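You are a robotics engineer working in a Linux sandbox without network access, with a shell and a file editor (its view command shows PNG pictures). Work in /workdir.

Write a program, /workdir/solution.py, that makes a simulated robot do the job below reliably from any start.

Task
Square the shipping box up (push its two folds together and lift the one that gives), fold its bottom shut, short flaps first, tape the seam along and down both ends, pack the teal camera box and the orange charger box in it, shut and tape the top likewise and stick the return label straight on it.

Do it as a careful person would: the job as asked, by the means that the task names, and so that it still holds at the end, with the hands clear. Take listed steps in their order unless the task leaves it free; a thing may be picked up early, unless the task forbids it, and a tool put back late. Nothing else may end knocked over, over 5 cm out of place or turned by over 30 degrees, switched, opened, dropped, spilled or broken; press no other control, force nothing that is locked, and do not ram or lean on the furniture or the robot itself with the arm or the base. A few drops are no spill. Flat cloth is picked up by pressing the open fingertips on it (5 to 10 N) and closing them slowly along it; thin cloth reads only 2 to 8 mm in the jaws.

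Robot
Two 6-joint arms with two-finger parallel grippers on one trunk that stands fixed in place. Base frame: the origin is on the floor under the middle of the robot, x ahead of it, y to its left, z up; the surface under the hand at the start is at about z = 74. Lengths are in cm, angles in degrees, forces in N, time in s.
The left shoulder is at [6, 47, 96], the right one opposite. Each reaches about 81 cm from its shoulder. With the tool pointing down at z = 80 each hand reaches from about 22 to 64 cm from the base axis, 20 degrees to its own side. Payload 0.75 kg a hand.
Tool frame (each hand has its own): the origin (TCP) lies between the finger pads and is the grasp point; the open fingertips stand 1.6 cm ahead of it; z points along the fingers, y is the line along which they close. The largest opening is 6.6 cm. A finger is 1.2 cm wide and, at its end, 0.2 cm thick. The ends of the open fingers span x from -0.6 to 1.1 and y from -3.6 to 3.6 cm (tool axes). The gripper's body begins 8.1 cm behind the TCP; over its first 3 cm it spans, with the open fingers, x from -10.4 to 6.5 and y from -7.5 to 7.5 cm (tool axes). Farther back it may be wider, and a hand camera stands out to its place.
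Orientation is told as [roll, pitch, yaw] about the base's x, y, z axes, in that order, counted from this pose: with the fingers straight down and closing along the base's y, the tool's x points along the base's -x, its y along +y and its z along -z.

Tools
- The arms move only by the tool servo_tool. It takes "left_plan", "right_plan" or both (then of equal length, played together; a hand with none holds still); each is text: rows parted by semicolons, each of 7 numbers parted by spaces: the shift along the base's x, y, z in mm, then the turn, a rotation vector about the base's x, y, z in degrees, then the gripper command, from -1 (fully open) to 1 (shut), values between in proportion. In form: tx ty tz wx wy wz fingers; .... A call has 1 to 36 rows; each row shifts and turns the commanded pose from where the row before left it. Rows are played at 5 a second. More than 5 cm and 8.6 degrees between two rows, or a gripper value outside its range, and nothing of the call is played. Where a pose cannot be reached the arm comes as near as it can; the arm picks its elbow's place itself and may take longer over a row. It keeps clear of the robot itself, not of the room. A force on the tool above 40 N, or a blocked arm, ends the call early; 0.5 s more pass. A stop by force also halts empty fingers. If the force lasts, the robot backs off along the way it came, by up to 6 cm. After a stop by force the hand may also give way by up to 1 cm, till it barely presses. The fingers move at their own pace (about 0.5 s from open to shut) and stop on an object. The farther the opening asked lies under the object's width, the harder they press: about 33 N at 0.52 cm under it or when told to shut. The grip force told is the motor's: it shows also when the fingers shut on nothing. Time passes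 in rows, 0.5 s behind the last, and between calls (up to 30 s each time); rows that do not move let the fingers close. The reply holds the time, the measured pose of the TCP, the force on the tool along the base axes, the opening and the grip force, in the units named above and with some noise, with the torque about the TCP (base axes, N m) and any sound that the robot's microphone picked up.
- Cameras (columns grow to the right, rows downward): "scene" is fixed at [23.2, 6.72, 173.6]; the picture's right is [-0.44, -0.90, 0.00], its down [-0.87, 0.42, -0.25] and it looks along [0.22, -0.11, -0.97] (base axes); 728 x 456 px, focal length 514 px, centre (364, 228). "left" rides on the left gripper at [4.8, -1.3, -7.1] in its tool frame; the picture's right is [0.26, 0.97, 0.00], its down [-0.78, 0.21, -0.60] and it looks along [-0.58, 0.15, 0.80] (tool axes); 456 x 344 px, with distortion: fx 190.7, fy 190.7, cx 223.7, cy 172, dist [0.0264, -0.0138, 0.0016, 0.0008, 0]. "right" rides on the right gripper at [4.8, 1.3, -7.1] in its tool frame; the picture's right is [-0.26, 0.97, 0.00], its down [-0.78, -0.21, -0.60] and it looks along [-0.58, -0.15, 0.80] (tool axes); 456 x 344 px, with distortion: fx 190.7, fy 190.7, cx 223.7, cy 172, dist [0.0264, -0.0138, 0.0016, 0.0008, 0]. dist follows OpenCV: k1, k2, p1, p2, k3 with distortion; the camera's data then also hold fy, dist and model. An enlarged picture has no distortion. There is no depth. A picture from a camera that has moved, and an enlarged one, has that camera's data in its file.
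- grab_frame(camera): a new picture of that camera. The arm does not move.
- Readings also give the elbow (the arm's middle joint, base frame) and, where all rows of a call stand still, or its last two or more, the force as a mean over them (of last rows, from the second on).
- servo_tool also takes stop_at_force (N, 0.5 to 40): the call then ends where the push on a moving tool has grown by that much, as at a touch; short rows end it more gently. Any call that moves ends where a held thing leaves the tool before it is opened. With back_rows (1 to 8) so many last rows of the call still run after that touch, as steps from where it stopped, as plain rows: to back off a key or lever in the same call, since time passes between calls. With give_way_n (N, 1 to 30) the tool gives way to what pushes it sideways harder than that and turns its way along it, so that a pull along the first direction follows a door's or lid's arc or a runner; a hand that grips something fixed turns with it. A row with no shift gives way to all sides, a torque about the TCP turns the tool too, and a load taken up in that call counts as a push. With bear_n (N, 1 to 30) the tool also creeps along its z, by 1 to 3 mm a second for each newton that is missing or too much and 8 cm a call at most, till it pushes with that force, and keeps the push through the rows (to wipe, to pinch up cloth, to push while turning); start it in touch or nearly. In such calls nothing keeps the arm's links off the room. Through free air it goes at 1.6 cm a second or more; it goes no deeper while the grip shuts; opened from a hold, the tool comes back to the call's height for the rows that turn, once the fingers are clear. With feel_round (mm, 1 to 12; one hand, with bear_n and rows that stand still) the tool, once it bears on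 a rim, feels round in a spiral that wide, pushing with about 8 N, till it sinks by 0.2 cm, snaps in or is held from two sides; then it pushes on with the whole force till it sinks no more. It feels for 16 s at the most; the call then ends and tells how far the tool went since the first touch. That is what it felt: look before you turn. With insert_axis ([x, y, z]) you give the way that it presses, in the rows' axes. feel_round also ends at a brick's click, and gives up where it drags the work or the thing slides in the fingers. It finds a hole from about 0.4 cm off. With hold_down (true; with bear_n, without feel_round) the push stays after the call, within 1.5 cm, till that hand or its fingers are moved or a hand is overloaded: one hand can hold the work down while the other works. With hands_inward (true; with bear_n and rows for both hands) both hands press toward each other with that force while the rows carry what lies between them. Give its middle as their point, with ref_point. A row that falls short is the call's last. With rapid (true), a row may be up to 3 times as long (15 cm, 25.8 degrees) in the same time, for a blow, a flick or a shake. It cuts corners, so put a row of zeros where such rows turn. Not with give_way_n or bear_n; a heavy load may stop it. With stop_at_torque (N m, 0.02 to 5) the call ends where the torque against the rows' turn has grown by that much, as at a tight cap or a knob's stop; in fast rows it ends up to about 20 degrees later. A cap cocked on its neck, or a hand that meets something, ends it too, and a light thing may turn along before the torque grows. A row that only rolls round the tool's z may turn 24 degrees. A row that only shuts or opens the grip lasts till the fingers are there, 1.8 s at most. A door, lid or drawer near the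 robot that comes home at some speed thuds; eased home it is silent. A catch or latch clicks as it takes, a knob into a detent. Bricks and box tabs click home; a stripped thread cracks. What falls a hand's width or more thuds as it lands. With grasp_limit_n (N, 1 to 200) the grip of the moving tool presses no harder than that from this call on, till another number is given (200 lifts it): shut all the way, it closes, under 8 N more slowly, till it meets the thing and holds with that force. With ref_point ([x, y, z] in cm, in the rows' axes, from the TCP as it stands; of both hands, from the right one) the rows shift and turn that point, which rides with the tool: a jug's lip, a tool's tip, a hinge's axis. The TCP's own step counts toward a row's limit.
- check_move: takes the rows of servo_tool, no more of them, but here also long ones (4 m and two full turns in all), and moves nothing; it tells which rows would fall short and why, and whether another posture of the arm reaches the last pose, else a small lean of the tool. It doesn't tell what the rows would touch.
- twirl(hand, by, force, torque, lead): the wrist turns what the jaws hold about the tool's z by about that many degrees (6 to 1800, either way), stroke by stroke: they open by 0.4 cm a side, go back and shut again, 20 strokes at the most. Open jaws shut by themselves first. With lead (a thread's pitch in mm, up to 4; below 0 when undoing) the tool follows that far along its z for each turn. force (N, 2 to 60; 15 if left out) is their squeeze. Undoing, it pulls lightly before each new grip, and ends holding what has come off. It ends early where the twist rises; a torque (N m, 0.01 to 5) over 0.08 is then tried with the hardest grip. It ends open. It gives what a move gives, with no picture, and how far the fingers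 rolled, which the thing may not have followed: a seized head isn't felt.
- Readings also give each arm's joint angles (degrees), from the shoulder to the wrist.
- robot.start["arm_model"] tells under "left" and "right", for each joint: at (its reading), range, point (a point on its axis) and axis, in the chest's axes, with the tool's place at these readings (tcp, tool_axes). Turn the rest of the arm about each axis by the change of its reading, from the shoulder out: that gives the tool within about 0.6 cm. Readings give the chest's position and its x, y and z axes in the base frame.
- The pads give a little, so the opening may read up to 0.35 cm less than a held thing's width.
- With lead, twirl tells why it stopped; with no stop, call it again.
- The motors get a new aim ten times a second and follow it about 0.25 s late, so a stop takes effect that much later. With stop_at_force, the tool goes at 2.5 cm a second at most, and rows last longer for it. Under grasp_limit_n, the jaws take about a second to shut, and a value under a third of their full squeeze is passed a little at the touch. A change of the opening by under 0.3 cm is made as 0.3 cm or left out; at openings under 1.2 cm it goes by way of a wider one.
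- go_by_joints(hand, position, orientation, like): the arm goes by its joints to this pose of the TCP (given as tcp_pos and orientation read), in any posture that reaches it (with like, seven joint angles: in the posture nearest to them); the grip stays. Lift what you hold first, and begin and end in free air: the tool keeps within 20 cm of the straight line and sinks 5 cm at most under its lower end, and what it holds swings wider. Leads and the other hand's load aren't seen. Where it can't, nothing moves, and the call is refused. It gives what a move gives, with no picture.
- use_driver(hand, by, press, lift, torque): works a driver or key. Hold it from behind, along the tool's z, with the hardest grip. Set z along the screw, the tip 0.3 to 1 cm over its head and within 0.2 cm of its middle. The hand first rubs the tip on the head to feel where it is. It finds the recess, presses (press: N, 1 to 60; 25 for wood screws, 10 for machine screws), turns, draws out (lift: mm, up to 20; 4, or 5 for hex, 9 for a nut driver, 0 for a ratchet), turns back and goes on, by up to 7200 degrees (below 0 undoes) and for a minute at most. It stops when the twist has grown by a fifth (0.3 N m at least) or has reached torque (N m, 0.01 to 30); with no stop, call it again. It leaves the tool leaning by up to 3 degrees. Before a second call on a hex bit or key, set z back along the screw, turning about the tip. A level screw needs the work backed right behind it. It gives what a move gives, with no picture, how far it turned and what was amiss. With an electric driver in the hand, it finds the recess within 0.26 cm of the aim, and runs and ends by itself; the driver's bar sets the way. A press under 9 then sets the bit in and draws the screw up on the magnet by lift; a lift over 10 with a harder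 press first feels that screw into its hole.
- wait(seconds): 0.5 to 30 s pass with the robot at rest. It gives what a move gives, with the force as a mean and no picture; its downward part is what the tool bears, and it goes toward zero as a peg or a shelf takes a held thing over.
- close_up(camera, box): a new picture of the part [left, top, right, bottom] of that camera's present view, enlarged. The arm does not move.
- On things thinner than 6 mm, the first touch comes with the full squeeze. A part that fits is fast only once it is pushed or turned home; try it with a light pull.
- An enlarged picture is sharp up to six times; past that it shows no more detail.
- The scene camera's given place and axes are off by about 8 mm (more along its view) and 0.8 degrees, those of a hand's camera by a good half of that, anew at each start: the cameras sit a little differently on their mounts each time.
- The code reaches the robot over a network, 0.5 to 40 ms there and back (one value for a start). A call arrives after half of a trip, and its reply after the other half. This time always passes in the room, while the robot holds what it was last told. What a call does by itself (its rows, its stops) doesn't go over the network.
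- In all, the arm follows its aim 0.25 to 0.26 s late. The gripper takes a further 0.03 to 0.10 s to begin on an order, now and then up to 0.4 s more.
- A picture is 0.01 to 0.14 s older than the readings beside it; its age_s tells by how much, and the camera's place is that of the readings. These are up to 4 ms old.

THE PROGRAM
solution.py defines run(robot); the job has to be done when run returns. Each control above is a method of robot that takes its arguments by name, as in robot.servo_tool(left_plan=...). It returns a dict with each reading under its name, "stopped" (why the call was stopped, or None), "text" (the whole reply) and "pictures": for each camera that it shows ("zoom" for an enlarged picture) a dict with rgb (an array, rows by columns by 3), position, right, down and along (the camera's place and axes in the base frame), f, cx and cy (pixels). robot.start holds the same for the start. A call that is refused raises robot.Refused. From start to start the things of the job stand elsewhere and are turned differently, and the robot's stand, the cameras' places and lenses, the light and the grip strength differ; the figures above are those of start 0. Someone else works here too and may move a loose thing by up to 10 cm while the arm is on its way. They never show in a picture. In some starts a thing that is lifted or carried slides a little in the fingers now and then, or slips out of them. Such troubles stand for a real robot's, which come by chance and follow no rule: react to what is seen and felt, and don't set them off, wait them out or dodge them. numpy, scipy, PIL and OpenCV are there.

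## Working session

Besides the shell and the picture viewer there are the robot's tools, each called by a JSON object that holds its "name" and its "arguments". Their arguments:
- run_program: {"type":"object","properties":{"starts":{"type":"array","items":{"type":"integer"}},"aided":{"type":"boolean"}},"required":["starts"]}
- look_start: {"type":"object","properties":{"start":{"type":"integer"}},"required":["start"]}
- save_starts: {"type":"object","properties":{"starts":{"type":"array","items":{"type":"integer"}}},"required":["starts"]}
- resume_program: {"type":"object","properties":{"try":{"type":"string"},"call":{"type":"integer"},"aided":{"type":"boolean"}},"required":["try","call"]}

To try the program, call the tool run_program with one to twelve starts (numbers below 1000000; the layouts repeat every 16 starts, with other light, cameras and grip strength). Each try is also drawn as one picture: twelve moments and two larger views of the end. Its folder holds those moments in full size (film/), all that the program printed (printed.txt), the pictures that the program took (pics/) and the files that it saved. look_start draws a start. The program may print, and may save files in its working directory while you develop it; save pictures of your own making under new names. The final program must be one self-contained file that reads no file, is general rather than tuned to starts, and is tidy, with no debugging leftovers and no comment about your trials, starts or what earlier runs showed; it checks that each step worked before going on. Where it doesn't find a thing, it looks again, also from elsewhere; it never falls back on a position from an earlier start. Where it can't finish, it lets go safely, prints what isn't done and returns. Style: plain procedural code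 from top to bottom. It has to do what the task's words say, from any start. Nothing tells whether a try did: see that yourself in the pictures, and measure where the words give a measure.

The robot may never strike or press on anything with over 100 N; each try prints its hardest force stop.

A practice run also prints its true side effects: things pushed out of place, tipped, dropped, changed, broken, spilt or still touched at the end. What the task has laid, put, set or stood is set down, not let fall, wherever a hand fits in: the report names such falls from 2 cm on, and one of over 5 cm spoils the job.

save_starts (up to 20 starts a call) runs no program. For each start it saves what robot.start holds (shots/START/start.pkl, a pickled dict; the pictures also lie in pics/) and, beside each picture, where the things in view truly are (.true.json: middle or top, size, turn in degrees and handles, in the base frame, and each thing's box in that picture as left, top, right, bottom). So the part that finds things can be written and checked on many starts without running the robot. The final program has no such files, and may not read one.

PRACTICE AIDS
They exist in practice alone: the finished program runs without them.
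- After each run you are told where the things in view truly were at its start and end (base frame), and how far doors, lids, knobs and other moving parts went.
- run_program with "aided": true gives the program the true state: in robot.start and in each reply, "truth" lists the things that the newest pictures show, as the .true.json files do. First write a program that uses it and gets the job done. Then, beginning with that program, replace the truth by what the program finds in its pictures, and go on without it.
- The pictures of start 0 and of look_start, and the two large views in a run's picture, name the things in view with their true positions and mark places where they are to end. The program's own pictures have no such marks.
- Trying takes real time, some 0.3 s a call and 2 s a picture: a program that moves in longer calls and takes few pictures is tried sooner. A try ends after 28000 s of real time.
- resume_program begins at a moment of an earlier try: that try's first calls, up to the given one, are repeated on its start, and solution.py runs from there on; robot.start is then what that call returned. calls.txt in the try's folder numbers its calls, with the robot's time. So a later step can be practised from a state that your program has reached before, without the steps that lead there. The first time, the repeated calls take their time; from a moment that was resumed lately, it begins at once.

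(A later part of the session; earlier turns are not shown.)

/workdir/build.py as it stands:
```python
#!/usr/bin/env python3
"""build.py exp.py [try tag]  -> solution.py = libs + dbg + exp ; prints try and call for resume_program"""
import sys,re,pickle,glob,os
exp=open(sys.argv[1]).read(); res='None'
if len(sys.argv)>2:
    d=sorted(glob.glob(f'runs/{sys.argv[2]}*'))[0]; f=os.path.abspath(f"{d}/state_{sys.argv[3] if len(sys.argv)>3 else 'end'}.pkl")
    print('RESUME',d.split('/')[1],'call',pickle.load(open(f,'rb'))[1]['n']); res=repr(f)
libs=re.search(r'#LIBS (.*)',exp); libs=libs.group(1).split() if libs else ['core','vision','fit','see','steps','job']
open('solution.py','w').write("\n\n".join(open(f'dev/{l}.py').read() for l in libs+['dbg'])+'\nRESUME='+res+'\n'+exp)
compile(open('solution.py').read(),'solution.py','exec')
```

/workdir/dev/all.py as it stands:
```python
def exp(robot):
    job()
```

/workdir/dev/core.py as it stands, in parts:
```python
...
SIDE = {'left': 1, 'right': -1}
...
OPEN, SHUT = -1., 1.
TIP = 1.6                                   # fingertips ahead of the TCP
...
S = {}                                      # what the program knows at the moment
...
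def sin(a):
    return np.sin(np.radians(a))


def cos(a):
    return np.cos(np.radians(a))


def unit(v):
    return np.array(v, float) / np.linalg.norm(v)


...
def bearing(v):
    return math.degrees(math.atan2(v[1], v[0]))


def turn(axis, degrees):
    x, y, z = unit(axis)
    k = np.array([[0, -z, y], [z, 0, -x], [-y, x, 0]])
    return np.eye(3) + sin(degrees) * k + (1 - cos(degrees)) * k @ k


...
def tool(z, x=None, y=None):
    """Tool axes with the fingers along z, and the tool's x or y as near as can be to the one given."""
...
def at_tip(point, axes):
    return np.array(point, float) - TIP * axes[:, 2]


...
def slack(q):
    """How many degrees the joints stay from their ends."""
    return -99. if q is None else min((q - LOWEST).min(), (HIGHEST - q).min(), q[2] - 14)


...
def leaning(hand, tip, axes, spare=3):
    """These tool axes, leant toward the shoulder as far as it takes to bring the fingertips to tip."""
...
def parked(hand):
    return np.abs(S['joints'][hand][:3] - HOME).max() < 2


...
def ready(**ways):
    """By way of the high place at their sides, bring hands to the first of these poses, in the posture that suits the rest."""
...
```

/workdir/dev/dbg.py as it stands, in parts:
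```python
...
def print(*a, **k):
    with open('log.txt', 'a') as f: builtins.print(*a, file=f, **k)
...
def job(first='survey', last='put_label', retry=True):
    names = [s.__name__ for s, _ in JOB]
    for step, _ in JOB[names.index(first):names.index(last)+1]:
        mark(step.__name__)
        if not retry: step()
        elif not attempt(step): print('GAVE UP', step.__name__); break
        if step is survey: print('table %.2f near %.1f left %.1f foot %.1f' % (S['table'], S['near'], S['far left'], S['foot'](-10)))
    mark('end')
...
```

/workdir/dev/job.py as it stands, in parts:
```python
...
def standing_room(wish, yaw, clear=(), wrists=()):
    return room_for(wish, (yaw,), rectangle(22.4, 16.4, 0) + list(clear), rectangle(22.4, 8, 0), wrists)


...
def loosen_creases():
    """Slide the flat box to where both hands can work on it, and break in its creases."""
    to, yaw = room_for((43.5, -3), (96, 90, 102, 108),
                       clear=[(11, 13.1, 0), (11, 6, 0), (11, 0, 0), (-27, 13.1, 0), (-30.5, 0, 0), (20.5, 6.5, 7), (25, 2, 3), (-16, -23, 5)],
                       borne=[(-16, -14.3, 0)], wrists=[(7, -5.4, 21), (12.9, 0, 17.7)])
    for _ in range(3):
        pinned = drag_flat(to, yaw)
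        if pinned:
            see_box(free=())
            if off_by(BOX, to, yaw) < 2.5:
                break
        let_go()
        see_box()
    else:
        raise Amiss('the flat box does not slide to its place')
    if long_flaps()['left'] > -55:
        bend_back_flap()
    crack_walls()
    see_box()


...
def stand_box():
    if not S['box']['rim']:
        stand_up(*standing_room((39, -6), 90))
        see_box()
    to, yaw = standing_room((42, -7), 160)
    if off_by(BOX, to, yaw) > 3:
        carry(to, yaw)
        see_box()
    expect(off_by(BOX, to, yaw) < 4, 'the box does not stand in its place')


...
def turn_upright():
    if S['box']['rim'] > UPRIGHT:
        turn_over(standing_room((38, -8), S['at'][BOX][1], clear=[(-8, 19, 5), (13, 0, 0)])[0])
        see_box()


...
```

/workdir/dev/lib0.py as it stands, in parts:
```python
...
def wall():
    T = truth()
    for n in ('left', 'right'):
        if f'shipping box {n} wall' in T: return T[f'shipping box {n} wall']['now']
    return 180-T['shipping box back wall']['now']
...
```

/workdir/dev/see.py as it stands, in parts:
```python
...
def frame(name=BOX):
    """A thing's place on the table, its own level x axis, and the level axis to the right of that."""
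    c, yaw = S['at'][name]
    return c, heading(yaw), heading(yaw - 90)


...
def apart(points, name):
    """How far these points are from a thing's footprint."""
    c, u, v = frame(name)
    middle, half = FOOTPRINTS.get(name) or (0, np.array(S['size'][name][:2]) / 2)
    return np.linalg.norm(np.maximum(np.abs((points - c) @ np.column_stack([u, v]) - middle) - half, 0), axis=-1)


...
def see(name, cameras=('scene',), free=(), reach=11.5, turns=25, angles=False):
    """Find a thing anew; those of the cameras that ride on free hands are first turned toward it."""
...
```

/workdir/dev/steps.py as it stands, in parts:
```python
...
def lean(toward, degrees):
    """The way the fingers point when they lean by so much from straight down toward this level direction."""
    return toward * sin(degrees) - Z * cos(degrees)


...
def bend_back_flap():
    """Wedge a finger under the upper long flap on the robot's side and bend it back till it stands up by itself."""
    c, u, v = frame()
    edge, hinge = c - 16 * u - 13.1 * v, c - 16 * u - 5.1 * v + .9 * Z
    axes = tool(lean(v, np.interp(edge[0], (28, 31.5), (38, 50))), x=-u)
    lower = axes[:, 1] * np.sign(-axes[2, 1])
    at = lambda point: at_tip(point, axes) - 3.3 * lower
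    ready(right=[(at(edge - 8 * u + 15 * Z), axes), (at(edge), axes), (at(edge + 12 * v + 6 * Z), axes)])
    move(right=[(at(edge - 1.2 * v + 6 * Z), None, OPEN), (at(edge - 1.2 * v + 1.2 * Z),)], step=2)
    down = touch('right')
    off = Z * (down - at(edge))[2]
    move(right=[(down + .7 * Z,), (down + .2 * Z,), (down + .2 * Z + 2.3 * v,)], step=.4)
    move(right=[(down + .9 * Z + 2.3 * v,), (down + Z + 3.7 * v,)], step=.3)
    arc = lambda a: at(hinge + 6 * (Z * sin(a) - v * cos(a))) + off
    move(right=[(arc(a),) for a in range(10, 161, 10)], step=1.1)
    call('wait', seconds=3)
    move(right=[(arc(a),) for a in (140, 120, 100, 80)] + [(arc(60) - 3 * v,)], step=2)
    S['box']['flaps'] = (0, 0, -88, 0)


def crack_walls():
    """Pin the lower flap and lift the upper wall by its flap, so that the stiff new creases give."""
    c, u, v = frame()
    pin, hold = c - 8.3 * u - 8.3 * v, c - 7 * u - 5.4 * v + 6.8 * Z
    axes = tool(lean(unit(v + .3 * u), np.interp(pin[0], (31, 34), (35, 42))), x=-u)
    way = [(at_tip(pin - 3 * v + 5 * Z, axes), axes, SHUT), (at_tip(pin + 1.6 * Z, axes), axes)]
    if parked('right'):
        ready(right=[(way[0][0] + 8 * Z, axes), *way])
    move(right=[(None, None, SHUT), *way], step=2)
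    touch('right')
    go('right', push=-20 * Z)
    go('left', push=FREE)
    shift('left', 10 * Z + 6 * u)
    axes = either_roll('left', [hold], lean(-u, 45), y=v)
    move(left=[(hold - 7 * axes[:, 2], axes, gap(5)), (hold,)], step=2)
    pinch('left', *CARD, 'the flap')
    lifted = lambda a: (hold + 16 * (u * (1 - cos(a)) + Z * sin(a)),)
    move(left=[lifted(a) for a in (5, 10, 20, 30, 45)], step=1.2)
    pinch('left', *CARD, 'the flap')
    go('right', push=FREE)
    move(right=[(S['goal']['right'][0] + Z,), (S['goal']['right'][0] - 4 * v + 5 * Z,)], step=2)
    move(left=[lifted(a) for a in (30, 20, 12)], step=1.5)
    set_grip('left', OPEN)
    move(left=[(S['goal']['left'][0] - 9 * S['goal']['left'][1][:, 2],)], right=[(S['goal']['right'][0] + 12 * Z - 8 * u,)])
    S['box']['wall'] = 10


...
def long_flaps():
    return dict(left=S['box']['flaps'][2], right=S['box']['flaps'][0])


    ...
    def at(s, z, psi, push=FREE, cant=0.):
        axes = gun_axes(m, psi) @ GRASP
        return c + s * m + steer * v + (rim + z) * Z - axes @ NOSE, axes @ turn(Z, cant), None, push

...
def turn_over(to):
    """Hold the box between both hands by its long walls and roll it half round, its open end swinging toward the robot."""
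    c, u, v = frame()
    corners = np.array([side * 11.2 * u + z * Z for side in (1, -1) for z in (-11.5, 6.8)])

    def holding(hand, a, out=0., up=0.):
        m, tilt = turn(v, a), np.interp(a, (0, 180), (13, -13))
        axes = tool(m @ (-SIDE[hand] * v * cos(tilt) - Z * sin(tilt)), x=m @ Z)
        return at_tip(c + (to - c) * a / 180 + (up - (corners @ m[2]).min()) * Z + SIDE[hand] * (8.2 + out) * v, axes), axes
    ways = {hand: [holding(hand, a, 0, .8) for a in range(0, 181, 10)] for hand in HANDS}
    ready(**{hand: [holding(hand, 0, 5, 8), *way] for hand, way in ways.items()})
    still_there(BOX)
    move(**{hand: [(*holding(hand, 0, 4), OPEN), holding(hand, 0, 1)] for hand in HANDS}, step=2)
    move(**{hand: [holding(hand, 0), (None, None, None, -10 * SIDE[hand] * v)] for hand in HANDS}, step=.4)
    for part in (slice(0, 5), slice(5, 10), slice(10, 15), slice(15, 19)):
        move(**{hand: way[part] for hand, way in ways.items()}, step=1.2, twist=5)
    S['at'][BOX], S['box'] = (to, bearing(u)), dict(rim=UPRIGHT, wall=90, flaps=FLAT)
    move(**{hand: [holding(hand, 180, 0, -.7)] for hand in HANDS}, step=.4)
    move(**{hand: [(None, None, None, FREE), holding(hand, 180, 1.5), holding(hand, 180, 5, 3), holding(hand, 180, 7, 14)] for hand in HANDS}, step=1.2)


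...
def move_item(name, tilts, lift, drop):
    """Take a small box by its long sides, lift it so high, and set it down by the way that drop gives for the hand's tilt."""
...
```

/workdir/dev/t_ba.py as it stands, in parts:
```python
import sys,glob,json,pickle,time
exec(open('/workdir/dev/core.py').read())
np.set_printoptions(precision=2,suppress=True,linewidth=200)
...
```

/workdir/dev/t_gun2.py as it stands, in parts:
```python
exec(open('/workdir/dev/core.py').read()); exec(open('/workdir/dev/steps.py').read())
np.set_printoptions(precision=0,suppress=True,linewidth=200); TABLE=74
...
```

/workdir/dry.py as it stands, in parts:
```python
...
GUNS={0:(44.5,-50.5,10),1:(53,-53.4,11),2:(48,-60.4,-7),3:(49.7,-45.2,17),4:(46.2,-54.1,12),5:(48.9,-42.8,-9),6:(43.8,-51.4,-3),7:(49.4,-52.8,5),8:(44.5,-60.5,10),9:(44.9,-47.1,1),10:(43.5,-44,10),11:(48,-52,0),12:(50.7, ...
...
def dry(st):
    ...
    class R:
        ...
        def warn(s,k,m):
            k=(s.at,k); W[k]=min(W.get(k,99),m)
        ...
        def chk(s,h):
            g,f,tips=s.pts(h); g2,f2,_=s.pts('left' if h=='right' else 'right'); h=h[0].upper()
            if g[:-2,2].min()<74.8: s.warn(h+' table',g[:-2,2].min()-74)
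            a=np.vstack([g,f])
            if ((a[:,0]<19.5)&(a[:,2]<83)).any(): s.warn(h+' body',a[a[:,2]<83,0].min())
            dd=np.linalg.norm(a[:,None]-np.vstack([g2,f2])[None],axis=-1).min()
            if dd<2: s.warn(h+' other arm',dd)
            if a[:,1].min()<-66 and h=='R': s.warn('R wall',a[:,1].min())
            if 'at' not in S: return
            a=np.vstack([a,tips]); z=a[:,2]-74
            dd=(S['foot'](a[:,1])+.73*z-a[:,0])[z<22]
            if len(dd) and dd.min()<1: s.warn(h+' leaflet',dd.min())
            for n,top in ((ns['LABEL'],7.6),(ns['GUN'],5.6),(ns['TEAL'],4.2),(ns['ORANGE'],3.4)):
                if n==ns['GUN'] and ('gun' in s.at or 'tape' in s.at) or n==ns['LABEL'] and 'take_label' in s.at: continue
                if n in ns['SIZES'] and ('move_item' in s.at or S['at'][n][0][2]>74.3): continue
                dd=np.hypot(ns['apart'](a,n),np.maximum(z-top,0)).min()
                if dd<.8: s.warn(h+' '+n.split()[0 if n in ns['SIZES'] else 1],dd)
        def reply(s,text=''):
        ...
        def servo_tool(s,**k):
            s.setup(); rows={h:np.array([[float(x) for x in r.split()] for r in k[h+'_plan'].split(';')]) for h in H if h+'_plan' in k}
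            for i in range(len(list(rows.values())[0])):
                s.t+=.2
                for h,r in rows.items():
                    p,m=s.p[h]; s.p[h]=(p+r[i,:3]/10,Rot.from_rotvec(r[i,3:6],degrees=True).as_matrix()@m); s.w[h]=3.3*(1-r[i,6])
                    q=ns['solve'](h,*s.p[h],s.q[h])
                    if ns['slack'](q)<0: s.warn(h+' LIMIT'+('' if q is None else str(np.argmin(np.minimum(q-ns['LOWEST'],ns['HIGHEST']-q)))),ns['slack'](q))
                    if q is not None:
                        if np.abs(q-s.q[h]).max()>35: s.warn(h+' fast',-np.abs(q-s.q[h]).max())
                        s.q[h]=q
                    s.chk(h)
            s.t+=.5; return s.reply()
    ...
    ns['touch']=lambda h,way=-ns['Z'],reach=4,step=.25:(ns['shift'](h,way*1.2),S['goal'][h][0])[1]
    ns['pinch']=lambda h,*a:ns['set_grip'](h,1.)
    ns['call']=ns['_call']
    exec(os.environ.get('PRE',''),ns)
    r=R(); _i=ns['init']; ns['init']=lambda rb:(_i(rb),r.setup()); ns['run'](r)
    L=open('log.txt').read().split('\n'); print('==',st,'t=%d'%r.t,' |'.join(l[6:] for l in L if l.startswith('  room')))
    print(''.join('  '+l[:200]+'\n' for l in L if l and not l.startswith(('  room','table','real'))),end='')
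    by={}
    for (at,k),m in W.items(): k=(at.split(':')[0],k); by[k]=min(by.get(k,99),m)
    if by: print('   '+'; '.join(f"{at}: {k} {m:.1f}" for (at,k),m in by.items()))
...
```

```bash
cd /workdir; python3 - <<'E'
s=open('dry.py').read()
s=s.replace("""                dd=np.hypot(ns['apart'](a,n),np.maximum(z-top,0)).min()
""","""                dd=np.hypot(np.maximum(ns['apart'](a,n),0),np.maximum(z-top,0)).min()
                if n==ns['LABEL']:
                    c,u,v=ns['frame'](n); b=(a-c)@np.column_stack([u,v,[0,0,1]])
                    ds=np.minimum(np.linalg.norm(np.maximum(np.abs(b-[2.9,0,3.75])-[5.3,5.9,3.75],0),axis=1),np.linalg.norm(np.maximum(np.abs(b-[0,0,7.5])-[5.7,3.8,.2],0),axis=1)+.5); dd=ds.min()
                    if dd<.8 and os.environ.get('V'): c,u,v=ns['frame'](); print(s.at,h,((a[ds.argmin()]-c)@np.column_stack([u,v,[0,0,1]])).round(1),round(dd,1))
""")
s=s.replace("k=(at.split(':')[0],k)","k=(at if os.environ.get('V') else at.split(':')[0],k)").replace("a[:,0]<19.5","a[:,0]<17.8").replace("min()<-66 and","min()<min(-66,GUNS[st%16][1]-16) and")
open('dry.py','w').write(s)
p='dev/see.py'; s=open(p).read()
s=s.replace('''    """How far these points are from a thing's footprint."""''','''    """How far these points are from a thing's footprint; below zero inside it."""''')
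s=s.replace('''    return np.linalg.norm(np.maximum(np.abs((points - c) @ np.column_stack([u, v]) - middle) - half, 0), axis=-1)''','''    beyond = np.abs((points - c) @ np.column_stack([u, v]) - middle) - half
    return np.linalg.norm(np.maximum(beyond, 0), axis=-1) + np.minimum(beyond.max(-1), 0)''')
open(p,'w').write(s)
E
python3 dev/sub.py steps <<'E'
def pinning(c, u, v):
    """The poses in which the right fingertips come down on the lower long flap of the flat box."""
    pin = c - 8.3 * u - 8.3 * v
    axes = tool(lean(unit(v + .3 * u), np.interp(pin[0], (31, 34), (35, 42))), x=-u)
    return [(at_tip(pin - 3 * v + 5 * Z, axes), axes), (at_tip(pin + 1.6 * Z, axes), axes)]


def holding_item(name, place, along, tilt, up=0., cant=0.):
    """The left hand's pose on a small box that stands at this place, with the hand's camera toward along."""
    pos, axes = place + (S['size'][name][2] - .3 + up) * Z, turn(along, cant) @ tool(lean(-along, tilt), x=along)
    return pos, leaning('left', pos + TIP * axes[:, 2], axes, 12 if up > 8 else 3)


def pack(name, slot, cant):
    """Set a small box down crosswise in the shipping box, so far along from its middle, the hand canted away from the wall."""
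    c, u, v = frame()
    move_item(name, (14,), 19, lambda tilt: [holding_item(name, c + s * u - v + .7 * Z, v, tilt, up + 2.5 * sin(cant), cant)
                                             for s, up in ((slot / 2, 19), (slot / 2, 12), (slot / 2, 5), (slot, 5), (slot, 0))])
    S['at'][name] = c + slot * u - v + .7 * Z, bearing(v)
E
python3 - <<'E'
p='/workdir/dev/steps.py'; s=open(p).read()
s=s.replace('''    pin, hold = c - 8.3 * u - 8.3 * v, c - 7 * u - 5.4 * v + 6.8 * Z
    axes = tool(lean(unit(v + .3 * u), np.interp(pin[0], (31, 34), (35, 42))), x=-u)
    way = [(at_tip(pin - 3 * v + 5 * Z, axes), axes, SHUT), (at_tip(pin + 1.6 * Z, axes), axes)]
    if parked('right'):
        ready(right=[(way[0][0] + 8 * Z, axes), *way])
''','''    way, hold = pinning(c, u, v), c - 7 * u - 5.4 * v + 6.8 * Z
    if long_flaps()['left'] > -55:
        bend_back_flap()
    else:
        ready(right=[(way[0][0] + 8 * Z, way[0][1]), *way])
''').replace("(at(edge + 12 * v + 6 * Z), axes)])","(at(edge + 12 * v + 6 * Z), axes), *pinning(c, u, v)])")
open(p,'w').write(s)
p='/workdir/dev/job.py'; s=open(p).read()
s=s.replace('''    if long_flaps()['left'] > -55:
        bend_back_flap()
    crack_walls()''','''    crack_walls()''')
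open(p,'w').write(s)
E
python3 build.py dev/all.py; (V=1 python3 dry.py 0 1 2 > /tmp/d1.txt & V=1 python3 dry.py 8 9 15 > /tmp/d2.txt; wait); cat /tmp/d1.txt /tmp/d2.txt | cut -c1-700 | awk '!/^[a-z]/ || ++c[$1]<4'
```

```text
== 0 t=1084  43.5 -4.0 102 | 39.0 -6.0 90 | 42.0 -7.0 160 | 42.0 -11.0 174 | 37.5 -8.5 174 | 36.0 1.0 180 | 44.0 -11.5 174
   crack_walls:998: right LIMIT5 -17.8; see_box/see/peer:859: right LIMIT5 -18.8; fold_short_flaps:1092: right LIMIT -99.0
== 1 t=1078  44.5 -3.0 102 | 39.0 -6.0 90 | 46.0 -7.0 160 | 45.5 -11.0 174 | 45.5 -8.0 174 | 45.2 3.0 180 | 45.5 -11.5 174
   crack_walls:998: right LIMIT5 -18.6; see_box/see/peer:859: right LIMIT5 -20.1; fold_short_flaps:1092: right LIMIT -99.0; fold_short_flaps:1095: R other arm 1.8; fold_short_flaps:1095: right LIMIT -99.0
set_aside/move_item:1385 L [27.5  6.7  8. ] 0.8
set_aside/move_item:1385 L [27.5  6.7  7.2] 0.6
turn_over:1350 L [-2.5 22.   4.6] 0.6
turn_over:1351 L [-2.4 22.7  5.3] 0.8
turn_over:1351 L [-2.4 22.4  5.3] 0.7
turn_over:1356 L [-8.  20.9  8.1] 0.8
turn_over:1356 L [-2.3 27.   7.7] 0.6
== 2 t=1068  40.5 -7.0 102 | 39.0 -6.0 90 | 42.0 -7.0 160 | 42.0 -11.0 174 | 40.5 -11.5 174 | 39.8 -1.5 180 | 44.0 -11.5 174
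   set_aside/move_item:1385: L label 0.6; crack_walls/bend_back_flap:980: R body 17.4; turn_over:1350: L label 0.6; turn_over:1351: L label 0.7; turn_over:1356: L label 0.6; shut_top/fold_short_flaps:1147: right LIMIT -99.0
drag_flat:947 L [6.5 7.5 7.6] 0.5
drag_flat:951 L [4.4 6.8 7.5] 0.5
crack_walls:986 L [6.5 7.5 7.8] 0.6
== 8 t=1088  42.5 2.0 102 | 38.0 -6.0 90 | 42.0 -7.0 160 | 42.0 -11.0 174 | 36.0 -8.0 174 | 35.0 1.0 180 | 44.0 -11.5 174
   drag_flat:947: L label 0.5; drag_flat:951: L label 0.5; crack_walls:985: R table 0.7; crack_walls:986: L label 0.6; push_folds:1023: L teal 0.5; push_folds:1025: L teal 0.0; push_folds:1029: L teal 0.0; shut_top/fold_short_flaps:1147: right LIMIT -99.0
turn_over:1350 L [-2.5 23.8  7.8] 0.3
turn_over:1350 L [-2.5 23.6  6.2] 0.0
turn_over:1351 L [-2.5 23.   5.3] 0.0
turn_over:1356 L [-8.  20.9  7.9] 0.6
== 9 t=1027  39.0 -5.5 96 | 39.0 -6.0 90 | 41.5 -7.0 160 | 42.0 -11.0 174 | 37.0 -10.0 174 | 36.0 -0.5 180 | 42.0 -11.5 174
   crack_walls/bend_back_flap:980: R body 15.1; crack_walls:983: R body 17.7; crack_walls:985: R body 17.6; crack_walls:995: R body 17.2; fold_short_flaps:1092: right LIMIT -99.0; fold_short_flaps:1095: right LIMIT -99.0; turn_over:1350: L label 0.0; turn_over:1351: L label 0.0; turn_over:1356: L label 0.6; spread_long_flaps/pinch_long_flaps:1182: R other arm 1.3; spread_long_flaps/pinch_long_flaps:1182: L other arm 1.7; spread_long_flaps:1183: L other arm 1.7; spread_long_flaps:1183: R other arm 1.7; spread_long_flaps:1183: right fast -40.6
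== 15 t=1046  40.0 -3.0 102 | 39.0 -6.0 90 | 42.0 -7.0 160 | 42.0 -11.0 174 | 38.0 -8.0 174 | 36.0 1.0 180 | 44.0 -11.5 174
   crack_walls/bend_back_flap:980: R body 17.1; fold_short_flaps:1092: right LIMIT -99.0
```

```bash
cd /workdir; python3 - <<'E'
p='/workdir/dev/steps.py'; s=open(p).read()
s=s.replace("right=[(S['goal']['right'][0] + 12 * Z - 8 * u,)])","right=[(S['goal']['right'][0] + 6 * Z,)])")
s=s.replace('''        axes = tool(m @ (-SIDE[hand] * v * cos(tilt) - Z * sin(tilt)), x=m @ Z)
''','''        axes = turn(v, a + 20) @ tool(-SIDE[hand] * v * cos(tilt) - Z * sin(tilt), x=Z)
''')
s=s.replace("[holding(hand, 0, 5, 8), *way]","[holding(hand, 0, 4, 8), *way]").replace("(*holding(hand, 0, 4), OPEN)","(*holding(hand, 0, 3), OPEN)").replace("holding(hand, 180, 5, 3), holding(hand, 180, 7, 14)","holding(hand, 180, 4, 4), holding(hand, 180, 7, 14)")
open(p,'w').write(s)
p='/workdir/dev/core.py'; s=open(p).read()
s=s.replace("q[2] - 14)","q[2] - 27)")
open(p,'w').write(s)
p='/workdir/dev/job.py'; s=open(p).read()
s=s.replace("clear=[(11, 13.1, 0), (11, 6, 0), (11, 0, 0), (-27, 13.1, 0), (-30.5, 0, 0), (20.5, 6.5, 7), (25, 2, 3), (-16, -23, 5)]",
"clear=[(11, 13.1, 0), (11, 6, 0), (2, 13.1, 0), (-27, 13.1, 0), (-30.5, 0, 0), (19, 5.5, 7), (25, 1, 3), (-16, -22, 5)]")
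s=s.replace("standing_room((42, -7), 160)","standing_room((42, -10), 160)").replace("clear=[(-8, 19, 5), (13, 0, 0)]","clear=[(-5, 20, 5), (13, 0, 0)]")
open(p,'w').write(s)
s=open('/workdir/dry.py').read()
s=s.replace("if ns['slack'](q)<0: s.warn(h+' LIMIT'","if q is None or min((q-ns['LOWEST']).min(),(ns['HIGHEST']-q).min())<0: s.warn(h+' LIMIT'")
open('/workdir/dry.py','w').write(s)
E
python3 build.py dev/all.py; (python3 dry.py 0 1 2 3 4 5 6 7 > /tmp/d1.txt & python3 dry.py 8 9 10 11 12 13 14 15 > /tmp/d2.txt; wait); cat /tmp/d1.txt /tmp/d2.txt | cut -c1-600
```

```text
== 0 t=1080  42.5 -3.0 96 | 39.0 -6.0 90 | 42.0 -10.0 160 | 42.0 -11.0 174 | 38.0 -8.0 174 | 36.0 1.0 180 | 44.0 -11.5 174
   crack_walls/bend_back_flap: R body 17.5; turn_over: L label 0.7
== 1 t=1076  44.5 -3.0 102 | 39.0 -6.0 90 | 46.0 -10.0 160 | 45.5 -11.0 174 | 45.5 -8.0 174 | 45.2 3.0 180 | 45.5 -11.5 174
== 2 t=1077  40.5 -7.0 102 | 39.0 -6.0 90 | 42.0 -10.0 160 | 42.0 -11.0 174 | 40.5 -11.5 174 | 39.8 -1.5 180 | 44.0 -11.5 174
   set_aside/move_item: L label 0.6; crack_walls/bend_back_flap: R body 17.4; turn_over: L label 0.0
== 3 t=1023  43.5 -3.0 96 | 39.0 -6.0 90 | 42.0 -10.0 160 | 42.0 -11.0 174 | 40.0 -8.0 174 | 40.5 1.0 180 | 44.0 -11.5 174
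== 4 t=1047  43.5 -4.0 96 | 39.0 -6.0 90 | 42.0 -10.0 160 | 42.0 -11.0 174 | 40.5 -8.0 174 | 41.0 0.0 180 | 44.0 -11.5 174
== 5 t=1039  43.5 -3.0 96 | 39.0 -6.0 90 | 42.0 -10.0 160 | 42.0 -11.0 174 | 40.0 -8.0 174 | 40.5 1.0 180 | 44.0 -11.5 174
== 6 t=1073  42.5 -3.0 96 | 39.0 -6.0 90 | 42.0 -10.0 160 | 42.0 -11.0 174 | 38.0 -8.0 174 | 36.0 1.0 180 | 44.0 -11.5 174
   crack_walls/bend_back_flap: R body 17.5
== 7 t=1074  43.0 -5.0 96 | 39.0 -6.0 90 | 42.0 -10.0 160 | 42.0 -11.0 174 | 40.5 -8.0 174 | 40.6 1.0 180 | 44.0 -11.5 174
== 8 t=1085  37.0 -6.5 108 | 38.0 -6.0 90 | 42.0 -10.0 160 | 42.0 -11.0 174 | 38.0 -8.0 174 | 35.0 1.0 180 | 44.0 -11.5 174
   crack_walls/bend_back_flap: R body 16.6; crack_walls: R body 17.7; stand_up/ready/swing: right LIMIT5 -2.9; stand_up/ready: right LIMIT5 -3.2; stand_up: right LIMIT5 -1.5
== 9 t=1031  39.0 -9.5 96 | 39.0 -6.0 90 | 41.5 -10.0 160 | 42.0 -11.0 174 | 37.5 -10.0 174 | 36.0 -0.5 180 | 42.0 -11.5 174
   crack_walls/bend_back_flap: R body 15.2; crack_walls: R body 17.2; turn_over: L label 0.0; spread_long_flaps/pinch_long_flaps: R other arm 1.3; spread_long_flaps/pinch_long_flaps: L other arm 1.7; spread_long_flaps: L other arm 1.7; spread_long_flaps: R other arm 1.7; spread_long_flaps: right fast -40.6
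== 10 t=997  42.5 -3.0 96 | 39.0 -6.0 90 | 42.0 -10.0 160 | 42.0 -11.0 174 | 38.0 -8.0 174 | 36.3 1.0 180 | 44.0 -11.5 174
   crack_walls/bend_back_flap: R body 17.5
== 11 t=1064  40.5 -3.0 102 | 39.0 -6.0 90 | 42.0 -10.0 160 | 42.0 -11.0 174 | 40.0 -8.0 174 | 40.0 1.0 180 | 44.0 -11.5 174
   crack_walls/bend_back_flap: R body 17.4
== 12 t=1038  43.5 -3.0 96 | 39.0 -6.0 90 | 42.0 -10.0 160 | 42.0 -11.0 174 | 39.5 -8.0 174 | 40.0 1.0 180 | 44.0 -11.5 174
== 13 t=1071  43.0 -3.0 102 | 39.0 -6.0 90 | 44.0 -10.0 160 | 43.5 -11.0 174 | 43.5 -8.0 174 | 43.0 1.0 180 | 44.0 -11.5 174
== 14 t=1012  43.5 -3.0 96 | 39.0 -6.0 90 | 42.0 -10.0 160 | 42.0 -11.0 174 | 39.5 -8.0 174 | 40.0 1.0 180 | 44.0 -11.5 174
== 15 t=1050  41.0 -5.0 96 | 39.0 -6.0 90 | 42.0 -10.0 160 | 42.0 -11.0 174 | 38.0 -8.0 174 | 36.0 1.0 180 | 44.0 -11.5 174
   crack_walls/bend_back_flap: R body 16.5; crack_walls: R body 17.6
```

```bash
cd /workdir; cat > dev/once.py <<'E'
def exp(robot):
    job(retry=False)
E
python3 build.py dev/once.py
```

```text
(no output)
```

{"name": "run_program", "arguments": {"starts": [3,0,4,7], "aided": true}}

```text
start 3: the program ran to its end; ended at 350 s after 177 calls; force stops 0; side effects: none; picture: runs/109_start3/film.png
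truly, at the start (base frame, cm): shipping box middle [41.5, 0.0, 74.2], turned -70.0 degrees; teal camera box middle [47.2, 26.9, 76.1], turned -158.0 degrees; shipping box inside top [37.3, -1.5, 82.3], turned -70.0 degrees; orange charger box middle [33.0, 24.6, 75.7], turned 14.0 degrees; return label middle [61.4, 30.5, 81.5], turned -112.0 degrees; shipping box left bottom flap middle [32.3, -0.1, 74.8], turned to 0.0 degrees (shut 90.0, open 0.0); shipping box front bottom flap middle [32.9, -3.1, 74.2], turned to 0.0 degrees (shut 90.0, open 0.0); shipping box left wall middle [40.5, 2.8, 74.8], turned to 2.0 degrees (shut 90.0, open 0.0); shipping box back bottom flap middle [38.3, -18.2, 75.1], turned to 0.0 degrees (shut 90.0, open 0.0); shipping box back wall middle [46.9, -15.1, 75.1], turned to 178.0 degrees (shut 90.0, open 0.0); shipping box left top flap middle [48.7, 5.8, 74.8], turned to 0.0 degrees (shut 90.0, open 0.0); shipping box front top flap middle [50.1, 3.0, 74.2], turned to 0.0 degrees (shut 90.0, open 0.0); shipping box back top flap middle [55.5, -12.0, 75.1], turned to 0.0 degrees (shut 90.0, open 0.0); label feeder middle [63.8, 29.5, 77.7], turned -112.0 degrees
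truly, at the end (base frame, cm): shipping box middle [43.9, 4.1, 74.2], turned -86.0 degrees; teal camera box middle [47.1, 27.0, 76.1], turned -159.0 degrees; shipping box inside top [39.5, 3.9, 82.3], turned -86.0 degrees; orange charger box middle [35.6, 28.7, 75.7], turned 89.0 degrees; return label middle [61.4, 30.5, 81.5], turned -112.0 degrees; shipping box back bottom flap middle [38.5, -12.2, 79.4], turned to -70.7 degrees (shut 90.0, open 0.0); shipping box right bottom flap middle [36.4, -15.4, 74.7], turned to 0.0 degrees (shut 90.0, open 0.0); shipping box back wall middle [44.9, -11.8, 75.6], turned to 176.3 degrees (shut 90.0, open 0.0); red tape gun middle [49.7, -45.2, 76.9], turned 17.0 degrees
truly, parts that move: shipping box left bottom flap turns from 90 (shut) to 0 (open) degrees: 0 at the start, -0.2 to 0 on the way, -0.2 at the end; shipping box front bottom flap turns from 90 (shut) to 0 (open) degrees: 0 at the start, 0 to 2 on the way, 0.1 at the end; shipping box left wall turns from 90 (shut) to 0 (open) degrees: 2 at the start, 2 to 44.9 on the way, 3.7 at the end; shipping box back bottom flap turns from 90 (shut) to 0 (open) degrees: 0 at the start, -150.8 to 0 on the way, -70.7 at the end; shipping box back wall turns from 90 (shut) to 0 (open) degrees: 178 at the start, 135.1 to 178 on the way, 176.3 at the end; shipping box left top flap turns from 90 (shut) to 0 (open) degrees: 0 at the start, -0.2 to 0 on the way, -0.2 at the end; shipping box front top flap turns from 90 (shut) to 0 (open) degrees: 0 at the start, 0 to 1.5 on the way, 0.3 at the end; shipping box back top flap turns from 90 (shut) to 0 (open) degrees: 0 at the start, 0 to 0.1 on the way, 0.1 at the end

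start 0: the program ran to its end; ended at 316 s after 198 calls; force stops 0; side effects: parcel back bottom is still touched; picture: runs/109_start0/film.png
truly, at the start (base frame, cm): shipping box middle [41.5, -11.5, 74.2], turned -90.0 degrees; teal camera box middle [43.1, 11.0, 76.1], turned -116.0 degrees; shipping box inside top [37.0, -11.5, 82.3], turned -90.0 degrees; orange charger box middle [31.7, 22.7, 75.7], turned 161.0 degrees; return label middle [53.9, 17.5, 81.5], turned -90.0 degrees; shipping box left bottom flap middle [32.8, -8.5, 74.8], turned to 0.0 degrees (shut 90.0, open 0.0); shipping box front bottom flap middle [32.4, -11.5, 74.2], turned to 0.0 degrees (shut 90.0, open 0.0); shipping box left wall middle [41.5, -8.5, 74.8], turned to 2.0 degrees (shut 90.0, open 0.0); shipping box back bottom flap middle [32.4, -27.5, 75.1], turned to 0.0 degrees (shut 90.0, open 0.0); label feeder middle [56.5, 17.5, 77.7], turned -90.0 degrees; shipping box back wall middle [41.5, -27.5, 75.1], turned to 178.0 degrees (shut 90.0, open 0.0); shipping box left top flap middle [50.2, -8.5, 74.8], turned to 0.0 degrees (shut 90.0, open 0.0); shipping box front top flap middle [50.6, -11.5, 74.2], turned to 0.0 degrees (shut 90.0, open 0.0); shipping box back top flap middle [50.6, -27.5, 75.1], turned to 0.0 degrees (shut 90.0, open 0.0)
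truly, at the end (base frame, cm): shipping box middle [42.6, -4.0, 74.2], turned -78.0 degrees; teal camera box middle [43.5, 35.1, 76.1], turned -90.0 degrees; shipping box inside top [38.3, -5.0, 82.3], turned -78.0 degrees; orange charger box middle [35.5, 27.7, 75.7], turned 91.0 degrees; return label middle [53.9, 17.5, 81.5], turned -90.0 degrees; shipping box back bottom flap middle [37.1, -21.6, 75.1], turned to 0.6 degrees (shut 90.0, open 0.0); shipping box front bottom flap middle [33.7, -6.0, 74.2], turned to 0.1 degrees (shut 90.0, open 0.0); shipping box right bottom flap middle [38.1, -24.5, 74.4], turned to -0.2 degrees (shut 90.0, open 0.0); shipping box left bottom flap middle [33.4, -3.0, 74.8], turned to 0.0 degrees (shut 90.0, open 0.0); shipping box back wall middle [46.0, -19.7, 75.1], turned to 178.0 degrees (shut 90.0, open 0.0); shipping box left wall middle [42.0, -1.1, 74.8], turned to 2.0 degrees (shut 90.0, open 0.0); shipping box front top flap middle [51.5, -2.1, 74.2], turned to 0.1 degrees (shut 90.0, open 0.0); shipping box left top flap middle [50.5, 0.8, 74.8], turned to 0.0 degrees (shut 90.0, open 0.0); shipping box back top flap middle [55.0, -17.7, 75.1], turned to 0.0 degrees (shut 90.0, open 0.0); shipping box leaflet middle [73.5, -15.5, 87.3], turned -90.0 degrees; label feeder middle [56.5, 17.5, 77.7], turned -90.0 degrees
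truly, parts that move: shipping box left bottom flap turns from 90 (shut) to 0 (open) degrees: 0 at the start, 0 to 0 on the way, 0 at the end; shipping box front bottom flap turns from 90 (shut) to 0 (open) degrees: 0 at the start, 0 to 0.1 on the way, 0.1 at the end; shipping box left wall turns from 90 (shut) to 0 (open) degrees: 2 at the start, 2 to 2 on the way, 2 at the end; shipping box back bottom flap turns from 90 (shut) to 0 (open) degrees: 0 at the start, -3.5 to 0.6 on the way, 0.6 at the end; shipping box back wall turns from 90 (shut) to 0 (open) degrees: 178 at the start, 178 to 178 on the way, 178 at the end; shipping box left top flap turns from 90 (shut) to 0 (open) degrees: 0 at the start, 0 to 0 on the way, 0 at the end; shipping box front top flap turns from 90 (shut) to 0 (open) degrees: 0 at the start, 0 to 0.1 on the way, 0.1 at the end; shipping box back top flap turns from 90 (shut) to 0 (open) degrees: 0 at the start, 0 to 0 on the way, 0 at the end

start 4: the program ran to its end; ended at 574 s after 269 calls; force stops 0; side effects: none; picture: runs/109_start4/film.png
truly, at the start (base frame, cm): shipping box middle [43.7, -8.9, 74.2], turned -76.0 degrees; teal camera box middle [43.5, 23.1, 76.1], turned -25.0 degrees; shipping box inside top [39.4, -10.0, 82.3], turned -76.0 degrees; orange charger box middle [36.5, 12.0, 75.7], turned 94.0 degrees; return label middle [58.2, 16.6, 81.5], turned -87.0 degrees; shipping box left bottom flap middle [34.5, -8.1, 74.8], turned to 0.0 degrees (shut 90.0, open 0.0); label feeder middle [60.8, 16.7, 77.7], turned -87.0 degrees; shipping box front bottom flap middle [34.8, -11.1, 74.2], turned to 0.0 degrees (shut 90.0, open 0.0); shipping box left wall middle [43.0, -6.0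, 74.8], turned to 2.0 degrees (shut 90.0, open 0.0); shipping box left top flap middle [51.5, -3.9, 74.8], turned to 0.0 degrees (shut 90.0, open 0.0); shipping box back bottom flap middle [38.7, -26.7, 75.1], turned to 0.0 degrees (shut 90.0, open 0.0); shipping box front top flap middle [52.6, -6.8, 74.2], turned to 0.0 degrees (shut 90.0, open 0.0); shipping box back wall middle [47.5, -24.5, 75.1], turned to 178.0 degrees (shut 90.0, open 0.0); shipping box back top flap middle [56.4, -22.3, 75.1], turned to 0.0 degrees (shut 90.0, open 0.0)
truly, at the end (base frame, cm): shipping box middle [34.3, -17.0, 87.1], turned 20.0 degrees; teal camera box middle [35.7, 27.5, 76.1], turned -90.0 degrees; shipping box inside top [31.6, -9.3, 91.6], turned 20.0 degrees; orange charger box middle [43.8, 27.8, 75.7], turned 90.0 degrees; return label middle [58.2, 16.6, 81.5], turned -87.0 degrees; shipping box front bottom flap middle [34.3, -17.0, 96.3], turned to 0.8 degrees (shut 90.0, open 0.0); shipping box left bottom flap middle [25.6, -12.7, 95.9], turned to 1.4 degrees (shut 90.0, open 0.0); shipping box left wall middle [25.5, -12.7, 87.1], turned to 57.6 degrees (shut 90.0, open 0.0); shipping box back bottom flap middle [36.3, 2.7, 93.0], turned to -79.3 degrees (shut 90.0, open 0.0); shipping box right bottom flap middle [46.4, -5.3, 95.9], turned to 1.3 degrees (shut 90.0, open 0.0); shipping box back wall middle [37.7, -1.0, 87.1], turned to 122.4 degrees (shut 90.0, open 0.0); shipping box left top flap middle [25.4, -12.7, 78.4], turned to -0.2 degrees (shut 90.0, open 0.0); shipping box right wall middle [46.5, -5.3, 87.1], turned to 57.6 degrees (shut 90.0, open 0.0); shipping box front top flap middle [34.3, -17.0, 78.0], turned to -0.0 degrees (shut 90.0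, open 0.0)
truly, parts that move: shipping box left bottom flap turns from 90 (shut) to 0 (open) degrees: 0 at the start, -0.4 to 1.5 on the way, 1.4 at the end; shipping box front bottom flap turns from 90 (shut) to 0 (open) degrees: 0 at the start, -1.4 to 1.7 on the way, 0.8 at the end; shipping box left wall turns from 90 (shut) to 0 (open) degrees: 2 at the start, 2 to 125 on the way, 57.6 at the end; shipping box left top flap turns from 90 (shut) to 0 (open) degrees: 0 at the start, -0.3 to 0 on the way, -0.2 at the end; shipping box back bottom flap turns from 90 (shut) to 0 (open) degrees: 0 at the start, -143.2 to 0 on the way, -79.3 at the end; shipping box front top flap turns from 90 (shut) to 0 (open) degrees: 0 at the start, -0.1 to 3.6 on the way, -0 at the end; shipping box back wall turns from 90 (shut) to 0 (open) degrees: 178 at the start, 55 to 178 on the way, 122.4 at the end; shipping box back top flap turns from 90 (shut) to 0 (open) degrees: 0 at the start, 0 to 1.5 on the way, 1.5 at the end

start 7: the program ran to its end; ended at 390 s after 230 calls; force stops 0; side effects: parcel left is still touched; parcel back bottom is still touched; parcel right is still touched; picture: runs/109_start7/film.png
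truly, at the start (base frame, cm): teal camera box middle [46.8, 18.8, 76.1], turned -142.0 degrees; shipping box inside top [47.1, -15.0, 82.3], turned -86.0 degrees; orange charger box middle [34.4, 9.1, 75.7], turned -115.0 degrees; return label middle [61.4, 13.7, 81.5], turned -108.0 degrees; shipping box front bottom flap middle [42.4, -15.3, 74.2], turned to 0.0 degrees (shut 90.0, open 0.0); shipping box left bottom flap middle [42.6, -12.3, 74.8], turned to 0.0 degrees (shut 90.0, open 0.0); shipping box back bottom flap middle [43.7, -31.3, 75.1], turned to 0.0 degrees (shut 90.0, open 0.0); shipping box left wall middle [51.3, -11.6, 74.8], turned to 2.0 degrees (shut 90.0, open 0.0); shipping box back wall middle [52.8, -30.6, 75.1], turned to 178.0 degrees (shut 90.0, open 0.0); shipping box left top flap middle [60.0, -10.9, 74.8], turned to 0.0 degrees (shut 90.0, open 0.0); shipping box front top flap middle [60.6, -13.9, 74.2], turned to 0.0 degrees (shut 90.0, open 0.0); shipping box back top flap middle [61.9, -29.9, 75.1], turned to 0.0 degrees (shut 90.0, open 0.0); red tape gun middle [49.4, -52.8, 76.9], turned 5.0 degrees
truly, at the end (base frame, cm): shipping box middle [45.4, -8.4, 78.2], turned -82.0 degrees; teal camera box middle [35.6, 27.6, 76.1], turned 90.0 degrees; shipping box inside top [40.6, -6.0, 85.8], turned -82.0 degrees; orange charger box middle [43.7, 28.0, 75.7], turned -89.0 degrees; return label middle [61.4, 13.7, 81.5], turned -108.0 degrees; shipping box back wall middle [46.7, -17.5, 91.6], turned to 147.3 degrees (shut 90.0, open 0.0); shipping box left wall middle [44.6, -2.7, 81.0], turned to 32.8 degrees (shut 90.0, open 0.0); shipping box right top flap middle [56.2, -22.0, 88.9], turned to -0.0 degrees (shut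 90.0, open 0.0); shipping box back bottom flap middle [40.0, -17.0, 95.1], turned to -68.0 degrees (shut 90.0, open 0.0); shipping box right bottom flap middle [38.9, -24.4, 88.9], turned to -0.4 degrees (shut 90.0, open 0.0); shipping box left bottom flap middle [36.0, -3.9, 81.0], turned to 0.1 degrees (shut 90.0, open 0.0); shipping box back top flap middle [55.8, -16.2, 91.6], turned to 0.0 degrees (shut 90.0, open 0.0); shipping box left top flap middle [53.3, -1.4, 81.0], turned to -0.1 degrees (shut 90.0, open 0.0); shipping box front bottom flap middle [36.4, -9.7, 78.2], turned to 0.3 degrees (shut 90.0, open 0.0); shipping box front top flap middle [54.5, -7.1, 78.3], turned to 0.8 degrees (shut 90.0, open 0.0); label feeder middle [63.9, 12.9, 77.7], turned -108.0 degrees
truly, parts that move: shipping box front bottom flap turns from 90 (shut) to 0 (open) degrees: 0 at the start, 0 to 2.2 on the way, 0.3 at the end; shipping box left bottom flap turns from 90 (shut) to 0 (open) degrees: 0 at the start, 0 to 0.3 on the way, 0.1 at the end; shipping box back bottom flap turns from 90 (shut) to 0 (open) degrees: 0 at the start, -149.5 to 0 on the way, -68 at the end; shipping box left wall turns from 90 (shut) to 0 (open) degrees: 2 at the start, 2 to 44.4 on the way, 32.8 at the end; shipping box back wall turns from 90 (shut) to 0 (open) degrees: 178 at the start, 135.6 to 178 on the way, 147.3 at the end; shipping box left top flap turns from 90 (shut) to 0 (open) degrees: 0 at the start, -0.1 to 0 on the way, -0.1 at the end; shipping box front top flap turns from 90 (shut) to 0 (open) degrees: 0 at the start, 0 to 1 on the way, 0.8 at the end; shipping box back top flap turns from 90 (shut) to 0 (open) degrees: 0 at the start, 0 to 0 on the way, 0 at the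 end
```

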